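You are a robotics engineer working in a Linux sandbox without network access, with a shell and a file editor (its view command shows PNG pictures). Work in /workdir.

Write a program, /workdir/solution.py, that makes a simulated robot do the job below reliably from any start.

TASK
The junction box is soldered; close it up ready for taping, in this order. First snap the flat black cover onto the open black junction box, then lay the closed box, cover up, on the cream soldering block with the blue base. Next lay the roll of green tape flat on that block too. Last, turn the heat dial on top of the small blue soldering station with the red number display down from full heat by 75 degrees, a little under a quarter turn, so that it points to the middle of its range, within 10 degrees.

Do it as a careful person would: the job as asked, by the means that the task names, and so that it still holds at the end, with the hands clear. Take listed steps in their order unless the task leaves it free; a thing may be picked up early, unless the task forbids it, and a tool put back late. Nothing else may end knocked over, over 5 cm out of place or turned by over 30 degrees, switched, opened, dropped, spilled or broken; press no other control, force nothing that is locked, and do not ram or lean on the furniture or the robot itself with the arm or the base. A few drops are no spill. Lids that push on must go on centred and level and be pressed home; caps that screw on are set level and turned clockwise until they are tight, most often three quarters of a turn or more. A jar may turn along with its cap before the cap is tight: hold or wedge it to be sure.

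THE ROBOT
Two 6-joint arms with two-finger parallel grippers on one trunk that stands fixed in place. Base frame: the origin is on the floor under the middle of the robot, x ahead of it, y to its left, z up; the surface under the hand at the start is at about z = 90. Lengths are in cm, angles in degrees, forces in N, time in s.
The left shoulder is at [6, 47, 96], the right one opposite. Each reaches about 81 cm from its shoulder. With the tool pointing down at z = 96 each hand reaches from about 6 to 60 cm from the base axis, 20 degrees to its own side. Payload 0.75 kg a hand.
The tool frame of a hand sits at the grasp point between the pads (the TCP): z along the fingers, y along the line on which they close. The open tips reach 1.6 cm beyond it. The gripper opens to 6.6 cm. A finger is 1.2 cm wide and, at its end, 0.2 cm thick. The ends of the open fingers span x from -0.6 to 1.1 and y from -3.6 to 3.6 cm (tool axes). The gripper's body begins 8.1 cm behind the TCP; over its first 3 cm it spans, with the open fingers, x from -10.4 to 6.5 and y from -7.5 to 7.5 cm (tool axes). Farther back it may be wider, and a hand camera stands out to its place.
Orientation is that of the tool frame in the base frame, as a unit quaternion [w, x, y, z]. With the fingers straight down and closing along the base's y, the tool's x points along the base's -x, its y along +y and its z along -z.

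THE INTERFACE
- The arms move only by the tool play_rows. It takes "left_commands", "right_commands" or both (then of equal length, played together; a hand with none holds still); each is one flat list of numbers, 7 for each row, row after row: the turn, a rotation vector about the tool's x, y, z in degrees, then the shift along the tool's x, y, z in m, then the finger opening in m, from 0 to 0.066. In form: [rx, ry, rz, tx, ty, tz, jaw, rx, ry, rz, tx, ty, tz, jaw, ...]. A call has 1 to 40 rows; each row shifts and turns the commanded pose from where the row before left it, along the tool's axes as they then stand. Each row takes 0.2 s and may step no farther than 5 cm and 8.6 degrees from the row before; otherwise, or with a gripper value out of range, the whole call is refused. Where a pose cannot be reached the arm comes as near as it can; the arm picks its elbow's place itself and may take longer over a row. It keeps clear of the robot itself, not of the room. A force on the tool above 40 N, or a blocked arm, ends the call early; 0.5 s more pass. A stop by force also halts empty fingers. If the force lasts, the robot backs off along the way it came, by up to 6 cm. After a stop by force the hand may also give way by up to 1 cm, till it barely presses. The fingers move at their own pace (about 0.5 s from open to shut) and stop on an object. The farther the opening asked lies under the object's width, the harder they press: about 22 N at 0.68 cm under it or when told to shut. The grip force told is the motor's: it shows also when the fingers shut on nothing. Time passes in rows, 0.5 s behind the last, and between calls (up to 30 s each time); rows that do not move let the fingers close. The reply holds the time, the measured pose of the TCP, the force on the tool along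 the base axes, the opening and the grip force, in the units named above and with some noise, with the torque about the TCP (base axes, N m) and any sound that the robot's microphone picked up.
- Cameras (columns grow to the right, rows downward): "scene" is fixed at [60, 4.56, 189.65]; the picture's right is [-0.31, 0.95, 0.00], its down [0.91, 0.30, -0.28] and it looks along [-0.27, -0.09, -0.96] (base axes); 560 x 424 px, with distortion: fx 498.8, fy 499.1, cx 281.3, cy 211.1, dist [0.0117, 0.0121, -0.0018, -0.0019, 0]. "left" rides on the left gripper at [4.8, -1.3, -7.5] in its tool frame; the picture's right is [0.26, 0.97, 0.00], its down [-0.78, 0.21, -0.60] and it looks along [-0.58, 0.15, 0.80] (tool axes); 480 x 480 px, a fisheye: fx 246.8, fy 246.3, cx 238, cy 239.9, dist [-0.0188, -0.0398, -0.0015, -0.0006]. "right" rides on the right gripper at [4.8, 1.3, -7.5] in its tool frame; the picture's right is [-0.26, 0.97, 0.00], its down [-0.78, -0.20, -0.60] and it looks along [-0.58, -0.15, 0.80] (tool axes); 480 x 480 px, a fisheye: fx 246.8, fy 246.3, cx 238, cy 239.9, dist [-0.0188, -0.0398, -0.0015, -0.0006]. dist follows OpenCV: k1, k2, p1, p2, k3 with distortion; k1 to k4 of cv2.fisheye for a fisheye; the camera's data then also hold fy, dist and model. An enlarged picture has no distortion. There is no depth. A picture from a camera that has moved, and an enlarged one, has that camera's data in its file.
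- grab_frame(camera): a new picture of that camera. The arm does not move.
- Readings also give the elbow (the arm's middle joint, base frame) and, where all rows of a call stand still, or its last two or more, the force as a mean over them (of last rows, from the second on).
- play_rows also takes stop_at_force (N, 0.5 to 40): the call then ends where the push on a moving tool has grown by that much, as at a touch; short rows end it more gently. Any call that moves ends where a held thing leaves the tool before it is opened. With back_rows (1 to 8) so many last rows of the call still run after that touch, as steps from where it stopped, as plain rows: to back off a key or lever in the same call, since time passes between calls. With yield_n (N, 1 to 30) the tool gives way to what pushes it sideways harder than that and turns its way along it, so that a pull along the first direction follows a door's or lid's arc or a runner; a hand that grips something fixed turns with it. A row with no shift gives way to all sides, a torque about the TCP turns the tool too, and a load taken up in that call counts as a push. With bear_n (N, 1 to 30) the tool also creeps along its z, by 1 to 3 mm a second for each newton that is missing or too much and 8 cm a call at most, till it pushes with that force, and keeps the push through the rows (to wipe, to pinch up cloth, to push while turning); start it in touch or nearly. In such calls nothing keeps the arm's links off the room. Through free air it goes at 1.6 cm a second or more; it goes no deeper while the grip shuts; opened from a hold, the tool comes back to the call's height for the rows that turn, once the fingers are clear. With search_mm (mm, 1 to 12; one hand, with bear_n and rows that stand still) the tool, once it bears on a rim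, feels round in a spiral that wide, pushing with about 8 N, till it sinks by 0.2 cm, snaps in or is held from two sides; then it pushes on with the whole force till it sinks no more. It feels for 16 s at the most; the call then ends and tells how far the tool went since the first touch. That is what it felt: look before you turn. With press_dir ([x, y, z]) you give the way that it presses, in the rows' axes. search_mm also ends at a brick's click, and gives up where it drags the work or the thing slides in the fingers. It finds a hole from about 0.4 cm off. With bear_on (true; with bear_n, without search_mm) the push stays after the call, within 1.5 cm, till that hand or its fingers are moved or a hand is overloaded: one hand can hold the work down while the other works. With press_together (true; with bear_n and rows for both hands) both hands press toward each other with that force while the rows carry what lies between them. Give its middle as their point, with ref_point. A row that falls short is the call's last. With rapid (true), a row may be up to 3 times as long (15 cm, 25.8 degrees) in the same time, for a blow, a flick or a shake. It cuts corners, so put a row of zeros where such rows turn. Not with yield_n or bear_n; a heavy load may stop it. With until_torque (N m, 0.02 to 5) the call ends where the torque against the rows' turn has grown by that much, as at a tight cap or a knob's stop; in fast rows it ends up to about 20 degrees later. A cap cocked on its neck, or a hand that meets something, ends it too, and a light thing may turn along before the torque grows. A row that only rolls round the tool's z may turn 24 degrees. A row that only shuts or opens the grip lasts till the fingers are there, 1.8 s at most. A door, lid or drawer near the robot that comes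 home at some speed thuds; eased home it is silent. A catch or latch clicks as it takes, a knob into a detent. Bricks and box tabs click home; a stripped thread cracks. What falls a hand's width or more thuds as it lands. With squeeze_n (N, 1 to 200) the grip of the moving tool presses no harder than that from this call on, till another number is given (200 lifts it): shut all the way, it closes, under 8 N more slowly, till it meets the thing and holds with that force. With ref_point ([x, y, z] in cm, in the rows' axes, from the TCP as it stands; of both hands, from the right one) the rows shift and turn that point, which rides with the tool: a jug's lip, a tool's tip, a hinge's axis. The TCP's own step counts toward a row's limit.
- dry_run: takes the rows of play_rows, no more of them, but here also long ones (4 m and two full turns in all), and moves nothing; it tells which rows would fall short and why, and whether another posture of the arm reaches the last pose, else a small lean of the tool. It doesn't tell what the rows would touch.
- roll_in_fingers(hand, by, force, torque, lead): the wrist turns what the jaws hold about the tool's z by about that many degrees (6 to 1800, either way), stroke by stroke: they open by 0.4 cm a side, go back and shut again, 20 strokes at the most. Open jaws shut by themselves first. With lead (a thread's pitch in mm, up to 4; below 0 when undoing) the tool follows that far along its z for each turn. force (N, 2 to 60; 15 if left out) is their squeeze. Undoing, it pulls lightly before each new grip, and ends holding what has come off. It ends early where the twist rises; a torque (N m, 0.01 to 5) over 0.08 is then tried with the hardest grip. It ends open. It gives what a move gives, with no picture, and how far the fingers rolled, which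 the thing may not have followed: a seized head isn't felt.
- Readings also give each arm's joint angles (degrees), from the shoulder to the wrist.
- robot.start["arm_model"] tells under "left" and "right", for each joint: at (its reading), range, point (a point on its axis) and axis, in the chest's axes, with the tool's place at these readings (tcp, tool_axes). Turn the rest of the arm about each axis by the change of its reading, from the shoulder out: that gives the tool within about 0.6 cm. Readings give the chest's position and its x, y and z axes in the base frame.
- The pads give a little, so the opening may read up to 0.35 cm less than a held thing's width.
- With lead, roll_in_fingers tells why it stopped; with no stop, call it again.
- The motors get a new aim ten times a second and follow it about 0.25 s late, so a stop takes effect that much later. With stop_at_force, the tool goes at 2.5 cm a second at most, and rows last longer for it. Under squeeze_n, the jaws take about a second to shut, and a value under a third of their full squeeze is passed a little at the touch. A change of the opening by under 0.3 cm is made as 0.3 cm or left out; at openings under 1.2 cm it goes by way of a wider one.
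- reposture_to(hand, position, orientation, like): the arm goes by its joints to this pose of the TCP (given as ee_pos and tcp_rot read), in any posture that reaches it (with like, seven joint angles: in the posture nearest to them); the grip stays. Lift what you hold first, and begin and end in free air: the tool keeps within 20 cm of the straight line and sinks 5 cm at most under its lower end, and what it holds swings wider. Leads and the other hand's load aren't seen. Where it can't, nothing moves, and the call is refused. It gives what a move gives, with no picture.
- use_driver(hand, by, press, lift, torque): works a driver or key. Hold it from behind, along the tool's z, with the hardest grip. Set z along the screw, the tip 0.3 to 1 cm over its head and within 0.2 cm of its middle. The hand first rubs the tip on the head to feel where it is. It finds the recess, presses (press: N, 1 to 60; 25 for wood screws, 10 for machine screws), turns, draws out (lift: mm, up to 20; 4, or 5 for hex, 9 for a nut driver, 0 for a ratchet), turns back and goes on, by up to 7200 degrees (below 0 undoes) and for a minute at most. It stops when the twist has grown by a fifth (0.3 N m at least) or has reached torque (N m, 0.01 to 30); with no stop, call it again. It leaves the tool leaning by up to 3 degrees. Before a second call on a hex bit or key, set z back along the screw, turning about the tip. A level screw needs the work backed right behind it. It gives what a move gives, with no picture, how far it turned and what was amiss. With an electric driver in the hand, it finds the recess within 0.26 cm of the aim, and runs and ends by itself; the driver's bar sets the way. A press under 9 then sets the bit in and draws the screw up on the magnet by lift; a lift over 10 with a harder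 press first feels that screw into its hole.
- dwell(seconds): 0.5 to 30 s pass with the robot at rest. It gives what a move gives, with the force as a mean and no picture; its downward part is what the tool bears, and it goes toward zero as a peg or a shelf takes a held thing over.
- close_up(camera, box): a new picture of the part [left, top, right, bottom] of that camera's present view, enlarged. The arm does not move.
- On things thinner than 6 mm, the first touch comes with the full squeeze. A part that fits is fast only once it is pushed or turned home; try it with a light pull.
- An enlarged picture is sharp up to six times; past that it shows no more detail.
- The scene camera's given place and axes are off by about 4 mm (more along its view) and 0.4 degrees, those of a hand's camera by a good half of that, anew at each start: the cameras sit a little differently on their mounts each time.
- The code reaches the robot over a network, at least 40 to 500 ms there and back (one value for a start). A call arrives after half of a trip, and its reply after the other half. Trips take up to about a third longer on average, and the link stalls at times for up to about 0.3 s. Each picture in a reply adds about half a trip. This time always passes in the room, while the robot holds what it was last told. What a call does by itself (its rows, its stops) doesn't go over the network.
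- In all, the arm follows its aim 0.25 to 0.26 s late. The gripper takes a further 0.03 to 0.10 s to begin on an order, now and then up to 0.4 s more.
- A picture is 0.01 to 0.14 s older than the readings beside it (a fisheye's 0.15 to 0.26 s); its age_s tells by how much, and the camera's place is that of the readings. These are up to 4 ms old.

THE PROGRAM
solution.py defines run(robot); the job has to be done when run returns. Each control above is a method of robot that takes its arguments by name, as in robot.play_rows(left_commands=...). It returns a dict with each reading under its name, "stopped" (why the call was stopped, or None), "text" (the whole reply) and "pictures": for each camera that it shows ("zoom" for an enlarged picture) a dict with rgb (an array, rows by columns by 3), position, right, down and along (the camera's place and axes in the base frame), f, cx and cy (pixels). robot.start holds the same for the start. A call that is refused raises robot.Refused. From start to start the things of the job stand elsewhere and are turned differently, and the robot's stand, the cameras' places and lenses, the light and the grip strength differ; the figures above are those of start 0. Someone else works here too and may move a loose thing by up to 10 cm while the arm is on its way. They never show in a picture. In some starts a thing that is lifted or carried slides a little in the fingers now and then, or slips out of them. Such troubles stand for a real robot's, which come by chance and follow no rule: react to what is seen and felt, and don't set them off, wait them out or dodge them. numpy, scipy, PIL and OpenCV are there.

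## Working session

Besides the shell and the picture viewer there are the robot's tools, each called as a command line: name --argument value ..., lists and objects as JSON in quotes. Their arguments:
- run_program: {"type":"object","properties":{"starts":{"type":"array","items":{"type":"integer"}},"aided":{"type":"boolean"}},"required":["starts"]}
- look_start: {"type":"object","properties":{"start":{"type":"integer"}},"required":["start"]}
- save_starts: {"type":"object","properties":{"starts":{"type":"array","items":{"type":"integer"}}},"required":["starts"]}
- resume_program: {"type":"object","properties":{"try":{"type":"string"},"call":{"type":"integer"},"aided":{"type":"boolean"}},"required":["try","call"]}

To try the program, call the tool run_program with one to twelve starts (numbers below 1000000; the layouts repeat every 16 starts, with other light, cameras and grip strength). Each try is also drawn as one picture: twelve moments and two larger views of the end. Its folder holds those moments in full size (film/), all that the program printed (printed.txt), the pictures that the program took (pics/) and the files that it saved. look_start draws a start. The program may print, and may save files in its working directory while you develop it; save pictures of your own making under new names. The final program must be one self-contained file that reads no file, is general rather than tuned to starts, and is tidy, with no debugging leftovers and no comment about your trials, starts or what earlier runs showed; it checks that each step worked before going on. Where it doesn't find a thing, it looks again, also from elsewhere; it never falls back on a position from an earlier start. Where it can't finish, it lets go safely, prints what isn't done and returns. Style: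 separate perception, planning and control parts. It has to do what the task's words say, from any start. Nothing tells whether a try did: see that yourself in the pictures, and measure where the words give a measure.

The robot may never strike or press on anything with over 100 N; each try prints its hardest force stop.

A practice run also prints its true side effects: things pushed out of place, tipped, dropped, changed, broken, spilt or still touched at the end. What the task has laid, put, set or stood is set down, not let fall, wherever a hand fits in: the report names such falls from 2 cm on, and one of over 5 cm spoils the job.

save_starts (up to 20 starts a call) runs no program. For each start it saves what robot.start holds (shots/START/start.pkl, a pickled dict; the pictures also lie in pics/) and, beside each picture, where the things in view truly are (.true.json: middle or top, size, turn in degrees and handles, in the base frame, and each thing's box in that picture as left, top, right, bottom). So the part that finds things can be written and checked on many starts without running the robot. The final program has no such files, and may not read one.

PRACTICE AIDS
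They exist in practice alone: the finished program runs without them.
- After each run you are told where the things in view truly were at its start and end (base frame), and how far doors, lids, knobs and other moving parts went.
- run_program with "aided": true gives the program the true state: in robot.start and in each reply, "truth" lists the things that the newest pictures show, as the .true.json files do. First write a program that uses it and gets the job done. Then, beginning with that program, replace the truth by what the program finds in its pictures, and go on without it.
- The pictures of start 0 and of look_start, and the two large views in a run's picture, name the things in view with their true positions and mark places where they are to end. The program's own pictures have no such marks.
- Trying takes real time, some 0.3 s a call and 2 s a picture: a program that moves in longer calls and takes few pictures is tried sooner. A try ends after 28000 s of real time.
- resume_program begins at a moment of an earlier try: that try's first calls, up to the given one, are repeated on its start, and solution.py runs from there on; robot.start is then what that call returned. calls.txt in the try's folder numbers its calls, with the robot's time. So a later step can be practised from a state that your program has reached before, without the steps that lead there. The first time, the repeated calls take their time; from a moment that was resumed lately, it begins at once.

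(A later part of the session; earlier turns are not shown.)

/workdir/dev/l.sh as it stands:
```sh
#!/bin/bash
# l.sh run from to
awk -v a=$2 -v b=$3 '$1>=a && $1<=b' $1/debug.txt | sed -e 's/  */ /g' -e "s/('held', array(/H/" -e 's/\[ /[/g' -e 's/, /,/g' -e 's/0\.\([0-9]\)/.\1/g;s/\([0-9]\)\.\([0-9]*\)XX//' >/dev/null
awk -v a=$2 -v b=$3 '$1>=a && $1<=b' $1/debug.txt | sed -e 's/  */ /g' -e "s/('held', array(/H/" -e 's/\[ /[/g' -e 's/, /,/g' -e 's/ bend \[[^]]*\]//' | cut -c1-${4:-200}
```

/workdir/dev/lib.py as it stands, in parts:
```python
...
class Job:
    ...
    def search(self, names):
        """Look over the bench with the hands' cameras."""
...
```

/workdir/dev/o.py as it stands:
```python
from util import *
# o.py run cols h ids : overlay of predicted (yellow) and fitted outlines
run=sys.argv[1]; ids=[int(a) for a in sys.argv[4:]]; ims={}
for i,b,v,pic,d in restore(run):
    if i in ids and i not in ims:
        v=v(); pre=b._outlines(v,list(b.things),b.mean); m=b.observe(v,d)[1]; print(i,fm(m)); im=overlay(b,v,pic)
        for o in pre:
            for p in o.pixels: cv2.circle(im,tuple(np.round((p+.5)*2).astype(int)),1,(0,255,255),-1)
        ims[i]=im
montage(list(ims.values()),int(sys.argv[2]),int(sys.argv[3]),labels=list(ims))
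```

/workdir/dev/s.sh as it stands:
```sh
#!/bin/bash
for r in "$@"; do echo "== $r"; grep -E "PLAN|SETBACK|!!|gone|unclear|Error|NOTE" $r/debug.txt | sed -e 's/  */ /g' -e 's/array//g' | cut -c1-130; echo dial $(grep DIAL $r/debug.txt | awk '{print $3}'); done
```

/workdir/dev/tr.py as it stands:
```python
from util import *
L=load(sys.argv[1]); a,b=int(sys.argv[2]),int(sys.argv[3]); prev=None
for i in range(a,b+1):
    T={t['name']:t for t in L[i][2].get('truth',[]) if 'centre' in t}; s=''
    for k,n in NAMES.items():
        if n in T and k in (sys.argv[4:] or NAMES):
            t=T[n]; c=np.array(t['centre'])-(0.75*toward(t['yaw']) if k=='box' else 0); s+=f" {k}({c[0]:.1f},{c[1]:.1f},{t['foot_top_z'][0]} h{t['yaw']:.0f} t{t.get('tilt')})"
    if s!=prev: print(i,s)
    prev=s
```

View /workdir/runs/037_start554/film.png

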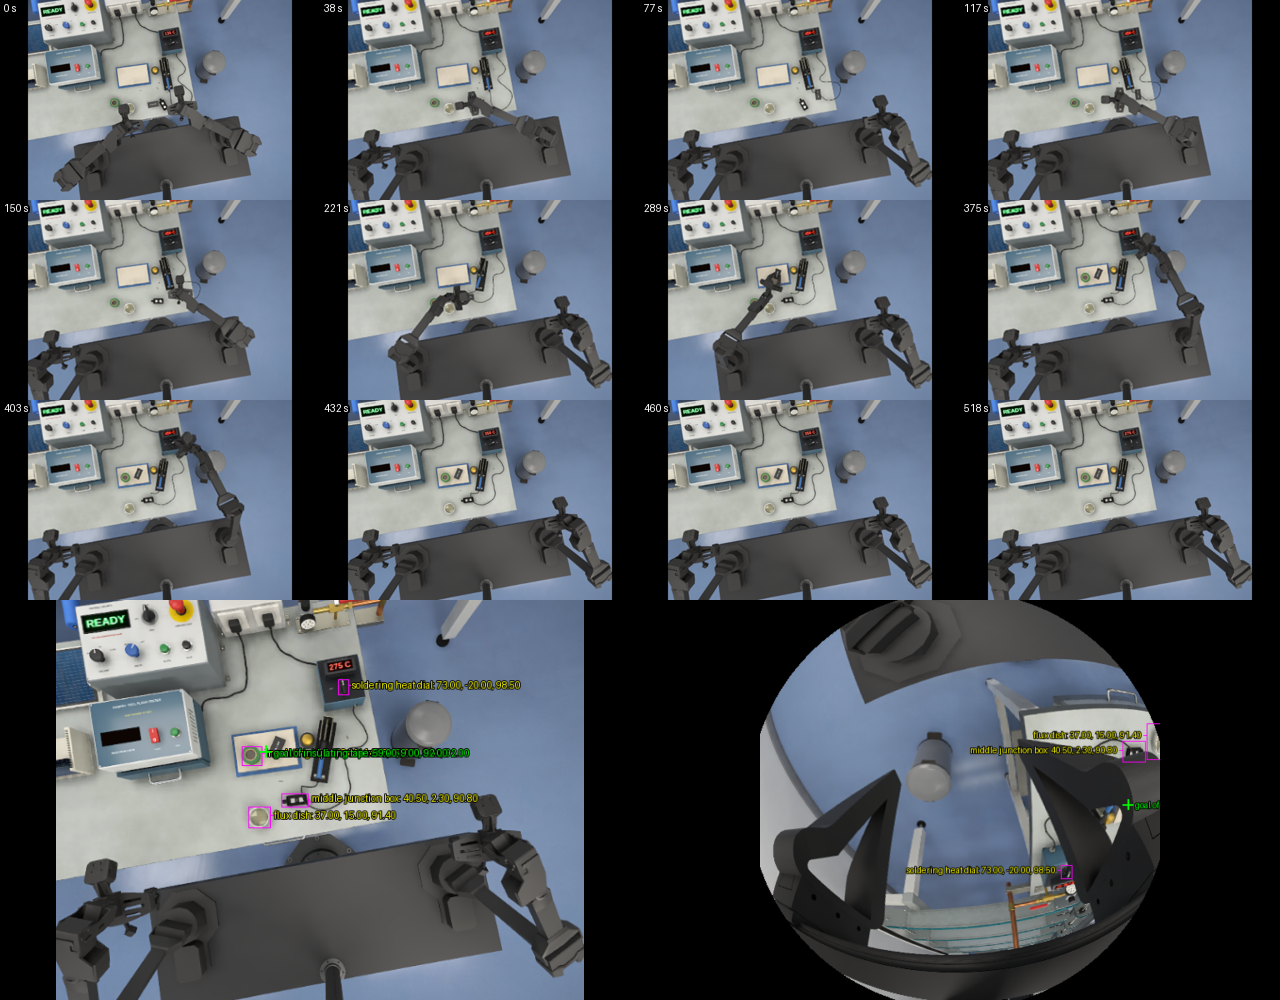

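```bash
cd /workdir && bash dev/s.sh runs/037_start554; python3 dev/tr.py runs/037_start554 0 180 box cover | tail -30
```

```text
== runs/037_start554
14 PLAN cover cost 7.1 right lean 10 x 0 open 5.2 to (35.18,-7.17,91.37 h20 t0)
31 SETBACK the box is not where it was
33 PLAN aside (40.28,-20.21,90.00 h-10 t0)
50 PLAN box cost 9.4 right lean 10 x 0 open 5.0 to (37.84,-5.47,90.00 h80 t0)
76 PLAN cover cost 0.5 right lean 10 x 0 open 5.2 to (38.10,-5.42,91.37 h80 t0)
101 !! snap None
111 PLAN closed box cost 2.2 left lean 40 x 0 open 5.2 to (58.34,5.66,92.00 h148 t0)
120 !! pop None
122 SETBACK the closed box is not where it was
124 PLAN aside (36.21,-2.18,90.00 h81 t0)
143 PLAN closed box cost 2.2 left lean 40 x 0 open 5.2 to (58.41,5.52,91.99 h148 t0)
175 verify closed box unclear -0.13 (58.35,5.27,92.01 h148 t0)
176 verify closed box unclear 0.90 (58.49,4.53,92.01 h150 t0)
177 verify closed box gone 0.52 (60.21,3.55,92.01 h150 t0)
178 verify closed box unclear 0.64 (40.25,1.00,90.00 h84 t0)
179 verify closed box unclear 0.54 (56.78,5.51,92.01 h-30 t0)
180 verify closed box unclear 0.51 (51.25,-8.75,90.00 h162 t0)
180 PLAN tape cost 1.9 left lean 26 x -1 open 3.6 to (57.93,13.38,91.99 h-18 t0)
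208 verify closed box unclear 0.63 (58.54,4.78,92.01 h142 t0)
209 verify closed box unclear 0.91 (58.50,4.53,92.00 h144 t0)
210 verify closed box gone 0.60 (60.21,3.55,92.00 h150 t0)
211 verify closed box unclear 0.68 (40.25,1.00,90.00 h84 t0)
212 verify closed box gone 0.31 (56.78,5.76,92.00 h144 t0)
213 verify closed box unclear 0.49 (51.25,-8.75,90.00 h-18 t0)
215 PLAN dial right 40 64
219 SETBACK the station is not where it was
227 verify closed box unclear 0.84 (58.50,4.33,92.01 h137 t0)
228 verify closed box unclear 0.94 (58.74,4.53,92.00 h150 t0)
229 verify closed box gone 0.56 (60.46,3.55,92.00 h150 t0)
230 verify closed box unclear 0.65 (40.25,1.00,90.00 h84 t0)
231 verify closed box unclear 0.58 (57.03,5.51,92.00 h-30 t0)
232 verify closed box unclear 0.33 (51.25,-8.50,90.00 h-18 t0)
234 PLAN dial right 40 64
238 SETBACK the station is not where it was
246 verify closed box unclear 0.67 (58.55,4.13,92.01 h136 t0)
247 verify closed box unclear 0.89 (58.50,4.78,92.00 h144 t0)
248 verify closed box gone 0.54 (60.21,3.80,92.00 h150 t0)
249 verify closed box unclear 0.65 (40.25,1.00,90.00 h84 t0)
250 verify closed box unclear 0.39 (51.25,-8.50,90.00 h-18 t0)
251 verify closed box gone 0.35 (56.78,5.76,92.00 h144 t0)
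253 PLAN dial right 40 64
255 SETBACK the station is not where it was
263 verify closed box unclear 0.67 (58.55,4.13,92.01 h136 t0)
264 verify closed box unclear 0.97 (58.50,4.78,92.00 h-36 t0)
265 verify closed box gone 0.55 (60.21,3.80,92.00 h150 t0)
266 verify closed box unclear 0.65 (40.25,1.00,90.00 h84 t0)
267 verify closed box unclear 0.41 (51.25,-8.50,90.00 h162 t0)
268 verify closed box gone 0.35 (56.78,5.76,92.00 h144 t0)
270 PLAN dial right 40 64
274 SETBACK the station is not where it was
282 verify closed box unclear 0.55 (58.58,4.03,92.01 h135 t0)
283 verify closed box unclear 0.97 (58.74,4.53,92.00 h-36 t0)
284 verify closed box gone 0.57 (60.46,3.55,92.00 h150 t0)
285 verify closed box unclear 0.65 (40.25,1.00,90.00 h84 t0)
286 verify closed box gone 0.34 (57.02,5.76,92.00 h144 t0)
287 verify closed box unclear 0.40 (51.25,-8.50,90.00 h-18 t0)
289 PLAN dial right 40 64
307 !! click None
318 verify closed box unclear 0.13 (58.30,3.63,92.01 h130 t0)
319 verify closed box unclear 0.91 (58.49,4.78,92.00 h144 t0)
320 verify closed box gone 0.59 (60.21,3.80,92.00 h150 t0)
321 verify closed box unclear 0.65 (40.25,1.00,90.00 h84 t0)
322 verify closed box unclear 0.49 (51.25,-8.50,90.00 h-18 t0)
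323 verify closed box gone 0.30 (56.78,6.00,92.00 h144 t0)
dial -75.1 -75.1 -75.1 -75.1 -75.1 -75.1 -75.1 -75.1 -75.0 -75.0 -60.8 -27.0 -13.2 -3.7 -0.5 0.5
112  box(38.7,-4.7,90.0 h80 t0) cover(38.7,-4.7,91.4 h-99 t0)
117  box(38.8,-4.7,90.0 h80 t0) cover(38.7,-4.7,91.4 h-99 t0)
119  box(38.2,-4.6,90.0 h84 t0) cover(38.2,-4.6,91.4 h-96 t0)
120  box(41.8,-2.9,90.0 h89 t0) cover(41.8,-3.0,91.5 h-91 t0)
121  box(42.7,-2.9,92.1 h89 t2) cover(42.7,-3.0,93.7 h-91 t2)
123  box(42.7,-2.9,92.3 h89 t2) cover(42.7,-3.0,93.9 h-91 t2)
125  box(42.9,-2.9,93.2 h89 t3) cover(42.9,-3.0,94.7 h-91 t3)
126  box(42.5,1.5,91.9 h92 t1) cover(42.5,1.5,93.4 h-88 t2)
127  box(42.9,1.8,90.6 h93 t1) cover(43.0,1.8,92.2 h-87 t2)
128  box(41.8,1.1,91.6 h92 t1) cover(41.8,1.0,93.1 h-88 t2)
129  box(41.6,1.2,90.9 h92 t1) cover(41.7,1.1,92.4 h-88 t1)
130  box(41.5,1.2,90.6 h92 t1) cover(41.6,1.1,92.2 h-88 t0)
131  box(41.4,1.3,91.0 h92 t1) cover(41.5,1.2,92.6 h-88 t0)
132  box(41.7,1.2,90.9 h92 t1) cover(41.7,1.1,92.6 h-88 t1)
133  box(41.7,1.1,90.0 h92 t0) cover(41.8,1.1,91.6 h-88 t1)
134  box(43.1,2.1,90.0 h93 t0) cover(43.2,2.1,91.5 h-86 t1)
135  box(41.0,1.5,90.0 h87 t0) cover(41.0,1.4,91.5 h-93 t0)
136  box(40.4,1.6,90.0 h87 t0) cover(40.3,1.5,91.5 h-93 t0)
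137  box(40.4,1.6,90.0 h87 t0)
144  box(40.4,1.6,90.0 h87 t0) cover(40.3,1.5,91.5 h-93 t0)
158  box(40.5,1.6,90.0 h87 t0) cover(40.5,1.5,91.6 h-93 t0)
159  box(40.5,1.6,90.0 h87 t0) cover(40.4,1.6,93.0 h-93 t1)
160  box(40.5,1.6,90.0 h87 t0) cover(40.4,1.6,93.1 h-93 t1)
161  box(40.5,1.6,90.0 h87 t0) cover(58.0,6.6,94.8 h-31 t1)
163  box(40.5,1.6,90.0 h87 t0) cover(58.4,5.5,92.0 h-33 t31)
164  box(40.5,1.6,90.0 h87 t0) cover(58.5,5.7,92.0 h-33 t31)
165  box(40.5,1.6,90.0 h87 t0) cover(58.6,5.7,91.7 h-32 t32)
166  box(40.5,1.6,90.0 h87 t0) cover(58.5,5.5,91.8 h-33 t32)
167  box(40.5,1.6,90.0 h87 t0) cover(59.1,5.2,92.0 h-33 t0)
169  box(40.5,1.6,90.0 h87 t0)
```

```bash
cd /workdir && bash dev/l.sh runs/037_start554 14 33 150 | grep -vE "  way"; echo ...; bash dev/l.sh runs/037_start554 111 137 130 | grep -v "way"; python3 dev/o.py runs/037_start554 4 380 16 28 31 118 >/dev/null 2>&1; grep -E "^(2[4-9]|3[01]|11[2-9]) +see" runs/037_start554/debug.txt | cut -c1-12
```

```text
14 see scene ['cover'] box:105/0/1 cover:104/0/0 chi 0 
14 verify cover there 1.00 (36.96,-0.06,90.00 h90 t0)
14 PLAN cover cost 7.1 right lean 10 x 0 open 5.2 to (35.18,-7.17,91.37 h20 t0)
15 mv r [36.96 0.49 99.81] err [0.11 0.16 -0.18] F [-16.2,-24.5,-8.6] 5.2
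16 see right ['cover'] rightF:46/0/0 block:31/1/0 tape:20/7/0 box:43/0/0 cover:62/0/0 chi 16 [-0.49 0.13 0.3 2.8 3.7 -1.52] 
17 mv r [36.56 -0.2 94.81] err [0.2 0.03 0.07] F [15.8,22.5,3.9] 5.2
18 see right ['cover'] rightF:46/0/0 block:19/0/0 tape:15/10/0 box:63/0/0 cover:77/0/0 chi 9 [0.54 0.32 0.03 0.15 -0.17 -0.26] 
19 mv r [36.47 -0.42 92.99] err [0.09 -0.17 -0.63] F [3.0,4.8,7.0] 5.2
20 mv r [36.47 -0.42 92.99] err [-0.04 0.17 0.31] F [3.3,5.3,-5.8] 5.2
21 mv r [36.47 -0.42 92.99] err [-0. 0.01 0.16] F [17.1,21.8,2.3] 5.2
22 mv r [36.47 -0.42 91.91] err [0.13 0. 0.11] F [3.1,3.5,10.7] 5.22
23 see right [] rightF:46/0/0 block:11/0/0 tape:8/18/0 box:63/0/1 cover:93/0/0 chi 4 [0.07 -0.02 0.02 0.02 -0.17 -0.07] 
24 mv r [36.48 -0.42 91.81] err [0.14 -0.05 0.18] F [12.1,12.1,15.9] 5.22
25 mv r [36.48 -0.42 91.81] err [0.11 -0.08 0.18] F [-3.5,-7.5,5.9] 5.15
26 mv r [36.48 -0.42 91.81] err [0.19 0. 0.19] F [-14.4,-22.9,1.6] 5.22
27 grip 0.0 3.78
28 mv r [36.62 -0.15 93.8 ] err [-0.01 0.01 -0.13] F [-0.9,-1.8,-9.4] 3.78
29 see right ['cover'] rightF:26/0/0 block:16/0/0 tape:14/12/0 box:56/0/0 cover:77/0/0 chi 2 [-0.01 0.01 0.02 0.02 -0.04 -0.01] H[0.18,-0.19,-0.01,-0.
29 way [36.6 -0.13 95.19] [36.23 -2.44 95.19] [35.73 -5.53 95.19] [35.35 -7.84 95.19] [35.35 -7.84 95.19]
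30 mv r [35.35 -7.84 95.19] err [-0.42 -0.06 0.13] F [12.8,17.2,-0.9] 3.78
31 see right ['cover','box'] rightF:26/0/0 block:18/1/0 station:1/5/0 cover:63/0/0 NO chi 2 [0. 0. 0. 0. 0. 0.] H[0.18,-0.19,-0.01,-0.04,-0.11,0.12]))
31 SETBACK the box is not where it was
32 grip 0.0 3.78
33 PLAN aside (40.28,-20.21,90.00 h-10 t0)
...
111 see scene ['closed box'] closed box:114/0/3 chi 1 
111 verify closed box there 0.83 (38.18,-5.11,90.00 h81 t0)
111 PLAN closed box cost 2.2 left lean 40 x 0 open 5.2 to (58.34,5.66,92.00 h148 t0)
112 mv l [38.24 -4.74 100.4 ] err [0.24 0.18 -0.22] F [1.3,-1.1,6.8] 5.1
113 see left ['closed box'] leftF:41/0/5 station:2/17/0 closed box:66/0/2 chi 2 [-0.55 -0.2 -0.48 0.97 -2.78 -2.21] 
114 mv l [38.26 -4.77 95.4 ] err [0.09 0. -0.35] F [0.4,1.3,4.8] 5.1
115 see left ['closed box'] leftF:42/0/4 station:1/5/0 closed box:85/0/4 chi 5 [-0.13 -0.08 -0.04 -0.21 0.18 0.37] 
116 mv l [38.28 -4.74 94.41] err [-0.01 -0.07 -0.12] F [5.2,-7.7,6.9] 5.1
117 mv l [38.28 -4.74 92.5 ] err [0.04 -0.14 0.76] F [4.6,-6.6,9.5] 5.12
118 see left [] leftF:38/1/7 station:0/6/0 closed box:84/2/10 chi 1 [-0.02 -0. 0.04 0.08 -0.03 0.09] 
119 mv l [38.28 -4.75 92.4 ] err [0.06 0.11 0.09] F [0.6,-1.7,5.7] 5.1
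120 !! pop None
120 grip 0.0 3.86
121 mv l [41.34 -2.99 94.39] err [0.82 -0.04 0.39] F [17.2,-0.8,-10.7] 3.86
122 see left ['closed box'] leftF:7/0/19 station:3/10/0 closed box:21/13/10 RUNG2 NO chi 6 [0. 0. 0. 0. 0. 0.] H[0.,0.,0.,0.,0.,0.
122 SETBACK the closed box is not where it was
123 grip 0.0 3.86
124 PLAN aside (36.21,-2.18,90.00 h81 t0)
125 mv l [42.2 -3.03 95.92] err [0.16 -0.04 -0.03] F [15.3,0.3,-9.0] 3.86
126 mv l [39.31 -0.04 94.39] err [2.69 1.49 0.12] F [18.6,-2.2,4.4] 3.86
127 mv l [39.31 -0.04 93.29] err [3.17 1.78 -0.04] F [12.1,7.2,0.4] 3.86
128 mv l [39.31 -0.04 93.29] err [1.99 1.04 0.87] F [33.3,-14.8,-3.0] 3.86
129 mv l [39.31 -0.04 93.29] err [1.88 1.14 0.19] F [20.3,-0.7,3.9] 3.86
130 mv l [39.31 -0.04 93.29] err [1.78 1.15 -0.06] F [26.2,-4.6,5.0] 3.86
131 mv l [39.31 -0.04 93.29] err [1.71 1.25 0.3 ] F [35.5,-14.3,-1.5] 3.86
132 mv l [39.31 -0.04 93.29] err [1.95 1.14 0.31] F [13.2,6.1,2.6] 3.86
133 mv l [39.31 -0.04 92.39] err [2.01 1.11 0.22] F [22.7,-0.5,5.2] 3.86
134 press 0 [42.72 2.04 92.63] [27.1,-11.6,1.9]
135 grip 5.15 5.15
136 mv l [40.49 0.76 95.54] err [-0.9 0.1 -0.85] F [-2.1,0.6,-8.7] 5.15
137 mv l [21.84 39.95 117.57] err [-0.43 0.28 0.25] F [-0.1,-1.6,-9.8] 6.56
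29   see rig
31   see rig
113   see le
115   see le
118   see le
```

```bash
cd /workdir && grep -E "^(7[6-9]|8[0-9]|9[0-5]) +see" runs/037_start554/debug.txt | cut -c1-16 | tr '\n' ' '; python3 dev/o.py runs/037_start554 4 330 31 33 76 89 107 111 118 122
```

```text
76   see scene [ 78   see right [ 80   see right [ 83   see right [ 89   see right [ 91   see right [ 95   see right [ 31 rightF:26/0 block:18/1 station:2/4 cover:62/0
76 box:27/0 cover:98/0
89 rightF:21/0 station:25/6 box:11/0 cover:66/0
107 block:241/0
111 closed box:114/0
118 leftF:39/1 station:0/6 closed box:83/2
122 leftF:7/0 station:3/11 closed box:18/18
```

View /workdir/view/a.png

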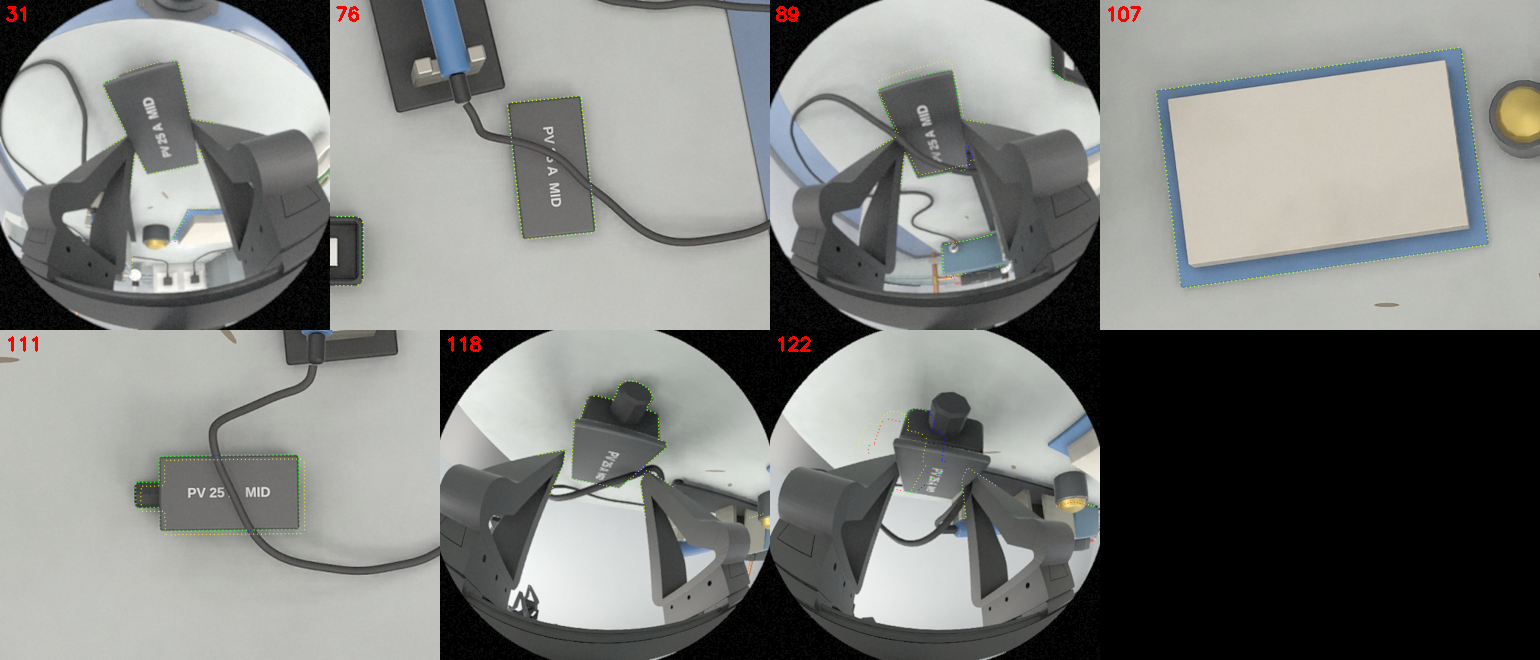

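```bash
cd /workdir && grep -l "pop" runs/*/debug.txt; python3 - <<'E'
import glob,re
out=[]
for f in sorted(glob.glob('runs/02[5-9]_*/debug.txt')+glob.glob('runs/03*/debug.txt')):
    v=[]
    for l in open(f):
        if "['cover', 'box']" in l:
            m=re.search(r' box:(\d+)/(\d+)/(\d+)',l); v.append(sum(map(int,m.groups())) if m else 0)
    if v: out.append((min(v),int(re.search(r'start(\d+)',f).group(1)),v))
print(len(out),[(s,s%16,v) for _,s,v in sorted(out)[:22]], 'median',sorted(out)[len(out)//2][0])
E
grep -E "see right \['station" runs/037_start554/debug.txt | sed -e 's/  */ /g' | cut -c1-150; cat dev/o.py | head -40; sed -n 1,30p dev/t6.py
```

```text
runs/026_start46/debug.txt
runs/037_start554/debug.txt
67 [(554, 10, [0, 27, 15]), (234, 10, [8, 38, 34]), (233, 9, [14, 15]), (30, 14, [16, 15]), (226, 2, [18, 19]), (522, 10, [21, 18]), (31, 15, [19, 20]), (74, 10, [20, 19]), (212, 4, [21, 19]), (213, 5, [19, 21]), (213, 5, [20, 19]), (228, 4, [20, 19]), (229, 5, [19, 21]), (506, 10, [19, 19]), (47, 15, [23, 20]), (50, 2, [20, 21]), (207, 15, [20, 20]), (543, 15, [22, 20]), (223, 15, [22, 21]), (367, 15, [23, 21]), (75, 11, [27, 23]), (235, 11, [27, 23, 27, 23])] median 27
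217 see right ['station'] rightF:43/0/4 block:0/7/0 station:69/22/23 closed box:3/1/1 chi 16 [ 0. -0.33 -0.35 -0.4 -0.68 1.44] 
219 see right ['station'] rightF:13/0/1 station:75/25/36 RUNG1 NO chi 11 [0. 0. 0. 0. 0. 0.] 
236 see right ['station'] rightF:42/1/4 block:0/7/0 station:69/21/25 tape:0/2/0 closed box:2/0/2 chi 3 [ 0.02 -0.03 -0.01 0.01 -0.09 -0.27] 
238 see right ['station'] rightF:14/0/0 station:72/21/35 RUNG1 NO chi 9 [0. 0. 0. 0. 0. 0.] 
255 see right ['station'] rightF:42/1/4 block:0/8/0 station:67/33/14 tape:1/1/0 closed box:4/1/1 NO chi 9 [0. 0. 0. 0. 0. 0.] 
272 see right ['station'] rightF:44/0/3 block:0/6/0 station:73/30/12 closed box:4/0/1 chi 4 [-0.04 0.03 -0.06 -0.26 -0.01 -0.23] 
274 see right ['station'] rightF:14/0/0 station:72/23/35 RUNG1 NO chi 11 [0. 0. 0. 0. 0. 0.] 
291 see right ['station'] rightF:41/1/5 block:0/7/0 station:73/24/18 tape:0/1/0 closed box:3/1/0 chi 2 [ 0.01 0.21 0.1 0.81 -0.11 -0.03] 
293 see right ['station'] rightF:14/0/0 station:70/24/35 chi 9 [-0.12 -0.17 0.16 -0.27 0.23 -0.11] 
from util import *
# o.py run cols h ids : overlay of predicted (yellow) and fitted outlines
run=sys.argv[1]; ids=[int(a) for a in sys.argv[4:]]; ims={}
for i,b,v,pic,d in restore(run):
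    if i in ids and i not in ims:
        v=v(); pre=b._outlines(v,list(b.things),b.mean); m=b.observe(v,d)[1]; print(i,fm(m)); im=overlay(b,v,pic)
        for o in pre:
            for p in o.pixels: cv2.circle(im,tuple(np.round((p+.5)*2).astype(int)),1,(0,255,255),-1)
        ims[i]=im
montage(list(ims.values()),int(sys.argv[2]),int(sys.argv[3]),labels=list(ims))
from util import *
ims=[];lab=[]
for a in sys.argv[3:]:
    r,k=a.split(':')
    for i,b,v,pic,names in cached(f'dev/cache/{r}.pkl',lambda i,n,h:i==int(k)):
        held=b.held_by(v.camera); m=b.observe(v,{n:(loose if n==held else lying)(0.04,0.6) for n in names})[1]; print(a,fm(m))
        ims.append(overlay(b,v,pic)[40:640,180:780]); lab.append(a)
montage(ims,int(sys.argv[1]),int(sys.argv[2]),labels=lab)
```

```bash
cd /workdir && wc -l src/*.py && cat src/p9_job.py
```

```text
   16 src/p0_head.py
  190 src/p1_geometry.py
   66 src/p2_shapes.py
  119 src/p3_view.py
  302 src/p4_belief.py
  162 src/p5_top.py
  123 src/p6_eyes.py
  234 src/p7_plan.py
   98 src/p8_control.py
  311 src/p9_job.py
 1621 total
class Hand:
    """One arm's skills, each guided and checked by the hand's camera."""

    def __init__(self, arm, eyes):
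        self.arm, self.eyes, self.belief = arm, eyes, eyes.belief
        self.grasp, self.camera_fitted = None, False

    @property
    def load(self):
        return self.belief.held_by(self.arm.side)

    def expect(self, *names, watching=()):
        """Take a picture. It has to show the things about where they are thought to be, and must not show
        that a watched one has gone."""
        doubts = [{name: self.belief.play(name, shift, swing) for name in names}
                  for shift, swing in ((0, 0), (0.25, 4), (0.7, 12))]
        amiss, matches = self.belief.observe(self.eyes.view(self.arm.side), *doubts)
        amiss += [name for name in watching if refutes(matches[name])]
        if amiss:
            raise Setback(f"the {amiss[0]} is not where it was")

    def travel(self, pose):
        chain = self.arm.chain
        self.arm.move(overhead(chain, self.arm.pose), overhead(chain, pose), chain.within_reach(pose), speed=20)

    def rise(self, height):
        self.arm.move(self.arm.chain.within_reach(shifted(self.arm.pose, UP * height)), speed=6)

    def park(self):
        pose = parking_pose(self.arm.chain)
        if np.linalg.norm(self.arm.pose[:3, 3] - pose[:3, 3]) > 5:
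            self.rise(3)
            self.arm.jaw = FULL_GAP
            self.travel(pose)
        if not self.camera_fitted:
            self.eyes.find_fingers(self.arm.side)
            self.camera_fitted = True

    def holding_at(self, place, height=0.0):
        """The tool's pose with which the load is that high over the place."""
        return shifted(place @ inverse(self.belief.pose(self.load)) @ self.arm.pose, UP * height)

    def reach_round(self, name, grasp, watching):
        """Bring the open fingers round the thing."""
        def above(height):
            return self.belief.pose(name) @ shifted(grasp.pose, UP * height)

        clear = corners_of(SHAPES[name])[:, 2].max() - apply(grasp.pose, FINGERTIP)[2]
        self.arm.jaw = grasp.opening
        self.travel(above(8))
        self.expect(name, watching=watching)
        self.arm.move(self.arm.chain.within_reach(above(3)), speed=6)
        self.expect(name, watching=watching)
        self.arm.settle(above(clear + 0.6), across=0.12, height=0.4)
        self.arm.move(above(0.1), speed=3)
        self.expect(watching=(name, *watching))
        self.arm.settle(above(0), across=0.15, height=min(0.3 * clear, 0.25), tries=3)
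        if np.linalg.norm(self.arm.pose[:3, 3] - above(0)[:3, 3]) > 0.6:
            raise Setback(f"the fingers did not get round the {name}")

    def take(self, name, grasp):
        self.grasp = grasp
        self.arm.grip(0.0)
        if abs(self.arm.gap - grasp.width) > 0.45:
            raise Setback(f"the fingers shut to {self.arm.gap} cm, which does not fit the {name}")
        self.belief.put(name, self.belief.pose(name), lying(0.15, 2) + loose(0.05, 0.8), self.arm.side)
        self.arm.move(shifted(self.arm.pose, UP * HOVER), speed=4)
        self.expect(name)

    def carry(self, place):
        """Bring the load to just over the place."""
        held = inverse(self.arm.pose) @ self.belief.pose(self.load)
        self.arm.move(*plan_carry(self.arm.chain, self.belief.ground(), self.load, held, self.arm.pose,
                                  self.holding_at(place, HOVER)), speed=9)

    def lower(self, place, across=0.2):
        """Lower the load onto the place, until what is under it stops the hand."""
        self.arm.settle(self.holding_at(place, 0.7), across, height=0.3)
        for depth in (0.2, 0.5, 0.8, 1.1):
            self.arm.move(self.holding_at(place, -depth), speed=2, touching=True)
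            height = self.belief.pose(self.load)[2, 3] - place[2, 3]
            if height < -0.25 or height + depth > (0.12 if height < 0.25 else 0.7):
                break

    def set_down(self, place):
        self.lower(place)
        self.arm.press(0)
        self.let_go()

    def press_home(self, seat):
        """Line the cover up with its seat on the box and press it on. Return whether it snapped."""
        self.expect("cover", "box")
        self.arm.settle(self.holding_at(self.belief.pose("box") @ seat, 0.9), across=0.15, height=0.3)
        self.expect("cover", "box")
        self.lower(self.belief.pose("box") @ seat, across=0.07)
        for force in (12, 18, 24, 30):
            if "snap" not in self.arm.sounds:
                self.arm.press(force)
        self.arm.press(0)
        return "snap" in self.arm.sounds

    def check_grip(self):
        """Forget a load that has left the fingers."""
        self.arm.grip(0.0)
        if self.arm.gap < self.grasp.width / 2:
            self.belief.lose(self.load)

    def let_go(self):
        if self.load:
            pose = self.belief.pose(self.load)
            foot = BENCH + self.belief.tops()[cells(pose[:3, 3])]
            self.belief.put(self.load, levelled(pose, foot), lying(0.3, 4))
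        self.arm.grip(min(max(self.grasp.opening, self.arm.gap + 0.6), FULL_GAP))
        self.grasp = None

    def push_dial(self, posture, angle):
        """Push the dial's bar round to the middle with shut fingertips, reading the dial after each step.
        Where the hand hides the mark, it lifts off and draws back for the reading."""
        def touch(aim, height=0.0, back=0.0):
            pose = dial_touch(self.belief.pose("station"), posture, aim, radius)
            return shifted(pose, UP * height - back * unit(pose[:3, 2] * (1, 1, 0)))

        def come_down(aim):
            self.arm.settle(touch(aim, 1.6), across=0.2, height=0.4)
            self.arm.settle(touch(aim), across=0.2, height=0.25)

        def lift_off(aim):
            self.arm.move(touch(aim - 0.6 * run_up, 0.3), speed=3, touching=True)
            self.rise(2.5)

        radius = 1.6 if angle < 0 else -1.4
        run_up = np.degrees(0.7 / radius)
        aim, hidden = angle - run_up, False
        self.travel(touch(aim, 6, back=8))
        self.expect("station")
        self.arm.jaw = 0.0
        self.arm.move(touch(aim, 3), speed=6)
        self.expect("station")
        come_down(aim)
        while angle is not None and -angle * np.sign(radius) > 2 and (aim - angle) * np.sign(radius) < 40:
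            if hidden:
                self.arm.move(touch(aim - run_up, 3), speed=6)
                come_down(aim - run_up)
            aim += np.sign(radius) * np.clip(0.8 * abs(angle), 3, 25)
            self.arm.move(touch(aim), speed=2, touching=True)
            angle = self.eyes.dial_angle()
            hidden = angle is None
            if hidden:
                lift_off(aim)
                self.arm.move(touch(aim, 3, back=10), speed=9)
                angle = self.eyes.dial_angle()
        if not hidden:
            lift_off(aim)


# ======================================================================================
# The job
# ======================================================================================

Step = namedtuple("Step", "title needs is_done advance")


class Job:
    ROUNDS = 16
    DIAL_TOLERANCE = 5.0

    def __init__(self, robot):
        self.belief = Belief(robot.start)
        self.eyes, self.planner = Eyes(robot, self.belief), Planner(self.belief)
        self.hands = {side: Hand(Arm(robot, self.belief, side), self.eyes) for side in SIDES}
        self.troubles = (Setback, robot.Refused, np.linalg.LinAlgError)
        self.closed = False
        self.steps = [
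            Step("snap the cover onto the box", ("block", "box", "cover"), lambda: self.closed, self.close_box),
            *(Step(f"lay the {name} on the block", ("block", name), partial(self.lies_on_block, name),
                   partial(self.lay_on_block, name)) for name in ("closed box", "tape")),
            Step("turn the dial to the middle", ("station",), self.dial_is_set, self.turn_dial)]

    def run(self):
        """Work at the first step that is not seen to be done, until none is left. Return those left."""
        left = self.steps
        for round_number in range(self.ROUNDS + 3):
            try:
                self.stand_back()
                self.survey()
                left = list(dropwhile(lambda step: step.is_done(), self.steps))
                if not left or round_number >= self.ROUNDS:
                    break
                if self.missing(*left[0].needs):
                    self.search(self.missing(*left[0].needs))
                else:
                    left[0].advance()
            except self.troubles as trouble:
                print(f"Setback: {trouble}")
        return left

    def missing(self, *names):
        return [name for name in names if name not in self.belief.things]

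    def stand_back(self):
        """Set down whatever is held, let go, and take both hands clear of the bench."""
        for hand in self.hands.values():
            if hand.load:
                self.note_snap(hand)
                hand.check_grip()
            if hand.load:
                self.lay_aside(hand)
            if hand.grasp:
                hand.let_go()
            hand.park()

    def survey(self):
        """Find everything from above. The box counts as closed only until it is seen open again."""
        self.eyes.survey(["block", "station"])
        if self.closed and "closed box" not in self.belief.things:
            self.closed = "box" in self.eyes.survey(["box"])
        if "box" in self.eyes.survey(["tape", "closed box" if self.closed else "box"]):
            self.eyes.find_box_under_cover()
        if not self.closed:
            self.eyes.survey(["cover"])
        self.eyes.map_clutter()

    def search(self, names):
        """Look over the bench with the hands' cameras."""
        for side, hand in self.hands.items():
            for pose in lookouts(hand.arm.chain):
                hand.travel(pose)
                names = self.eyes.survey(names, side)
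                if not names:
                    return
            hand.park()
        raise Setback(f"the {names[0]} is not to be seen")

    def lies_on_block(self, name):
        if self.missing("block", name):
            return False
        pose = inverse(self.belief.pose("block")) @ self.belief.pose(name)
        return ((np.abs(apply(pose, sole_of(name, 0.0))[:, :2]) < BLOCK_TOP[:2] + 0.2).all()
                and abs(pose[2, 3] - BLOCK_TOP[2]) < 0.6 and tilt_of(pose) < 8)

    def dial_is_set(self):
        angle = None if self.missing("station") else self.eyes.dial_angle()
        return angle is not None and abs(angle) <= self.DIAL_TOLERANCE

    def pick(self, transfer, watching=()):
        if transfer.cost > RISKY:
            raise Setback(f"there is no safe way to move the {transfer.name}")
        hand = self.hands[transfer.side]
        self.planner.shun(transfer)
        hand.reach_round(transfer.name, transfer.grasp, watching)
        hand.take(transfer.name, transfer.grasp)
        return hand

    def shift(self, transfer):
        hand = self.pick(transfer)
        hand.carry(transfer.place)
        hand.expect(transfer.name, watching=["block"] if transfer.place[2, 3] > BENCH + 1 else [])
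        hand.set_down(transfer.place)

    def lay_aside(self, hand):
        """Bring the load down on a spot that the hand's camera shows to be free."""
        ground = self.belief.ground()
        unsure = np.maximum(ground, self.eyes.unsure_ground(hand.arm.side))
        places = bench_places(ground, hand.load, self.belief.pose(hand.load))
        covered = intrusion(unsure, apply(places.poses, sole_of(hand.load, 1.2))).sum(1)
        place = self.planner.place_for(hand.arm.side, hand.grasp, Places(places.poses, places.costs + covered), ground)
        hand.rise(max(BENCH + 3.2 - self.belief.pose(hand.load)[2, 3], 0.5))
        hand.carry(place)
        hand.set_down(place)

    def note_snap(self, hand):
        """A cover that has snapped on is from then on part of the closed box."""
        if hand.load == "cover" and "snap" in hand.arm.sounds:
            cover, box = self.belief.pose("cover"), self.belief.pose("box")
            half_turns = round(angle_between(cover[:3, 0], box[:3, 0]) / 180)
            self.belief.put("closed box", cover @ inverse(COVER_SEAT) @ upright((0, 0, 0), 180 * half_turns),
                            loose(0.15, 3), hand.arm.side)
            self.belief.forget("box", "cover")
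            self.closed = True

    def close_box(self):
        transfer = self.planner.closing()
        if transfer.name == "box":
            self.shift(transfer)
            return
        seat = inverse(self.belief.pose("box")) @ transfer.place
        self.hands[transfer.side].arm.sounds = ""
        hand = self.pick(transfer, watching=["box"])
        hand.carry(self.belief.pose("box") @ seat)
        for _ in range(3):
            if hand.press_home(seat):
                self.note_snap(hand)
                hand.let_go()
                return
            hand.rise(1.2)
        raise Setback("the cover did not snap on")

    def lay_on_block(self, name):
        self.shift(self.planner.to_block(name))

    def turn_dial(self):
        angle = self.eyes.dial_angle()
        if angle is None:
            raise Setback("the dial's mark is not to be seen")
        side, posture = plan_dial(self.belief)
        self.hands[side].push_dial(posture, angle)


def run(robot):
    for step in Job(robot).run():
        print(f"Not done: {step.title}.")
```

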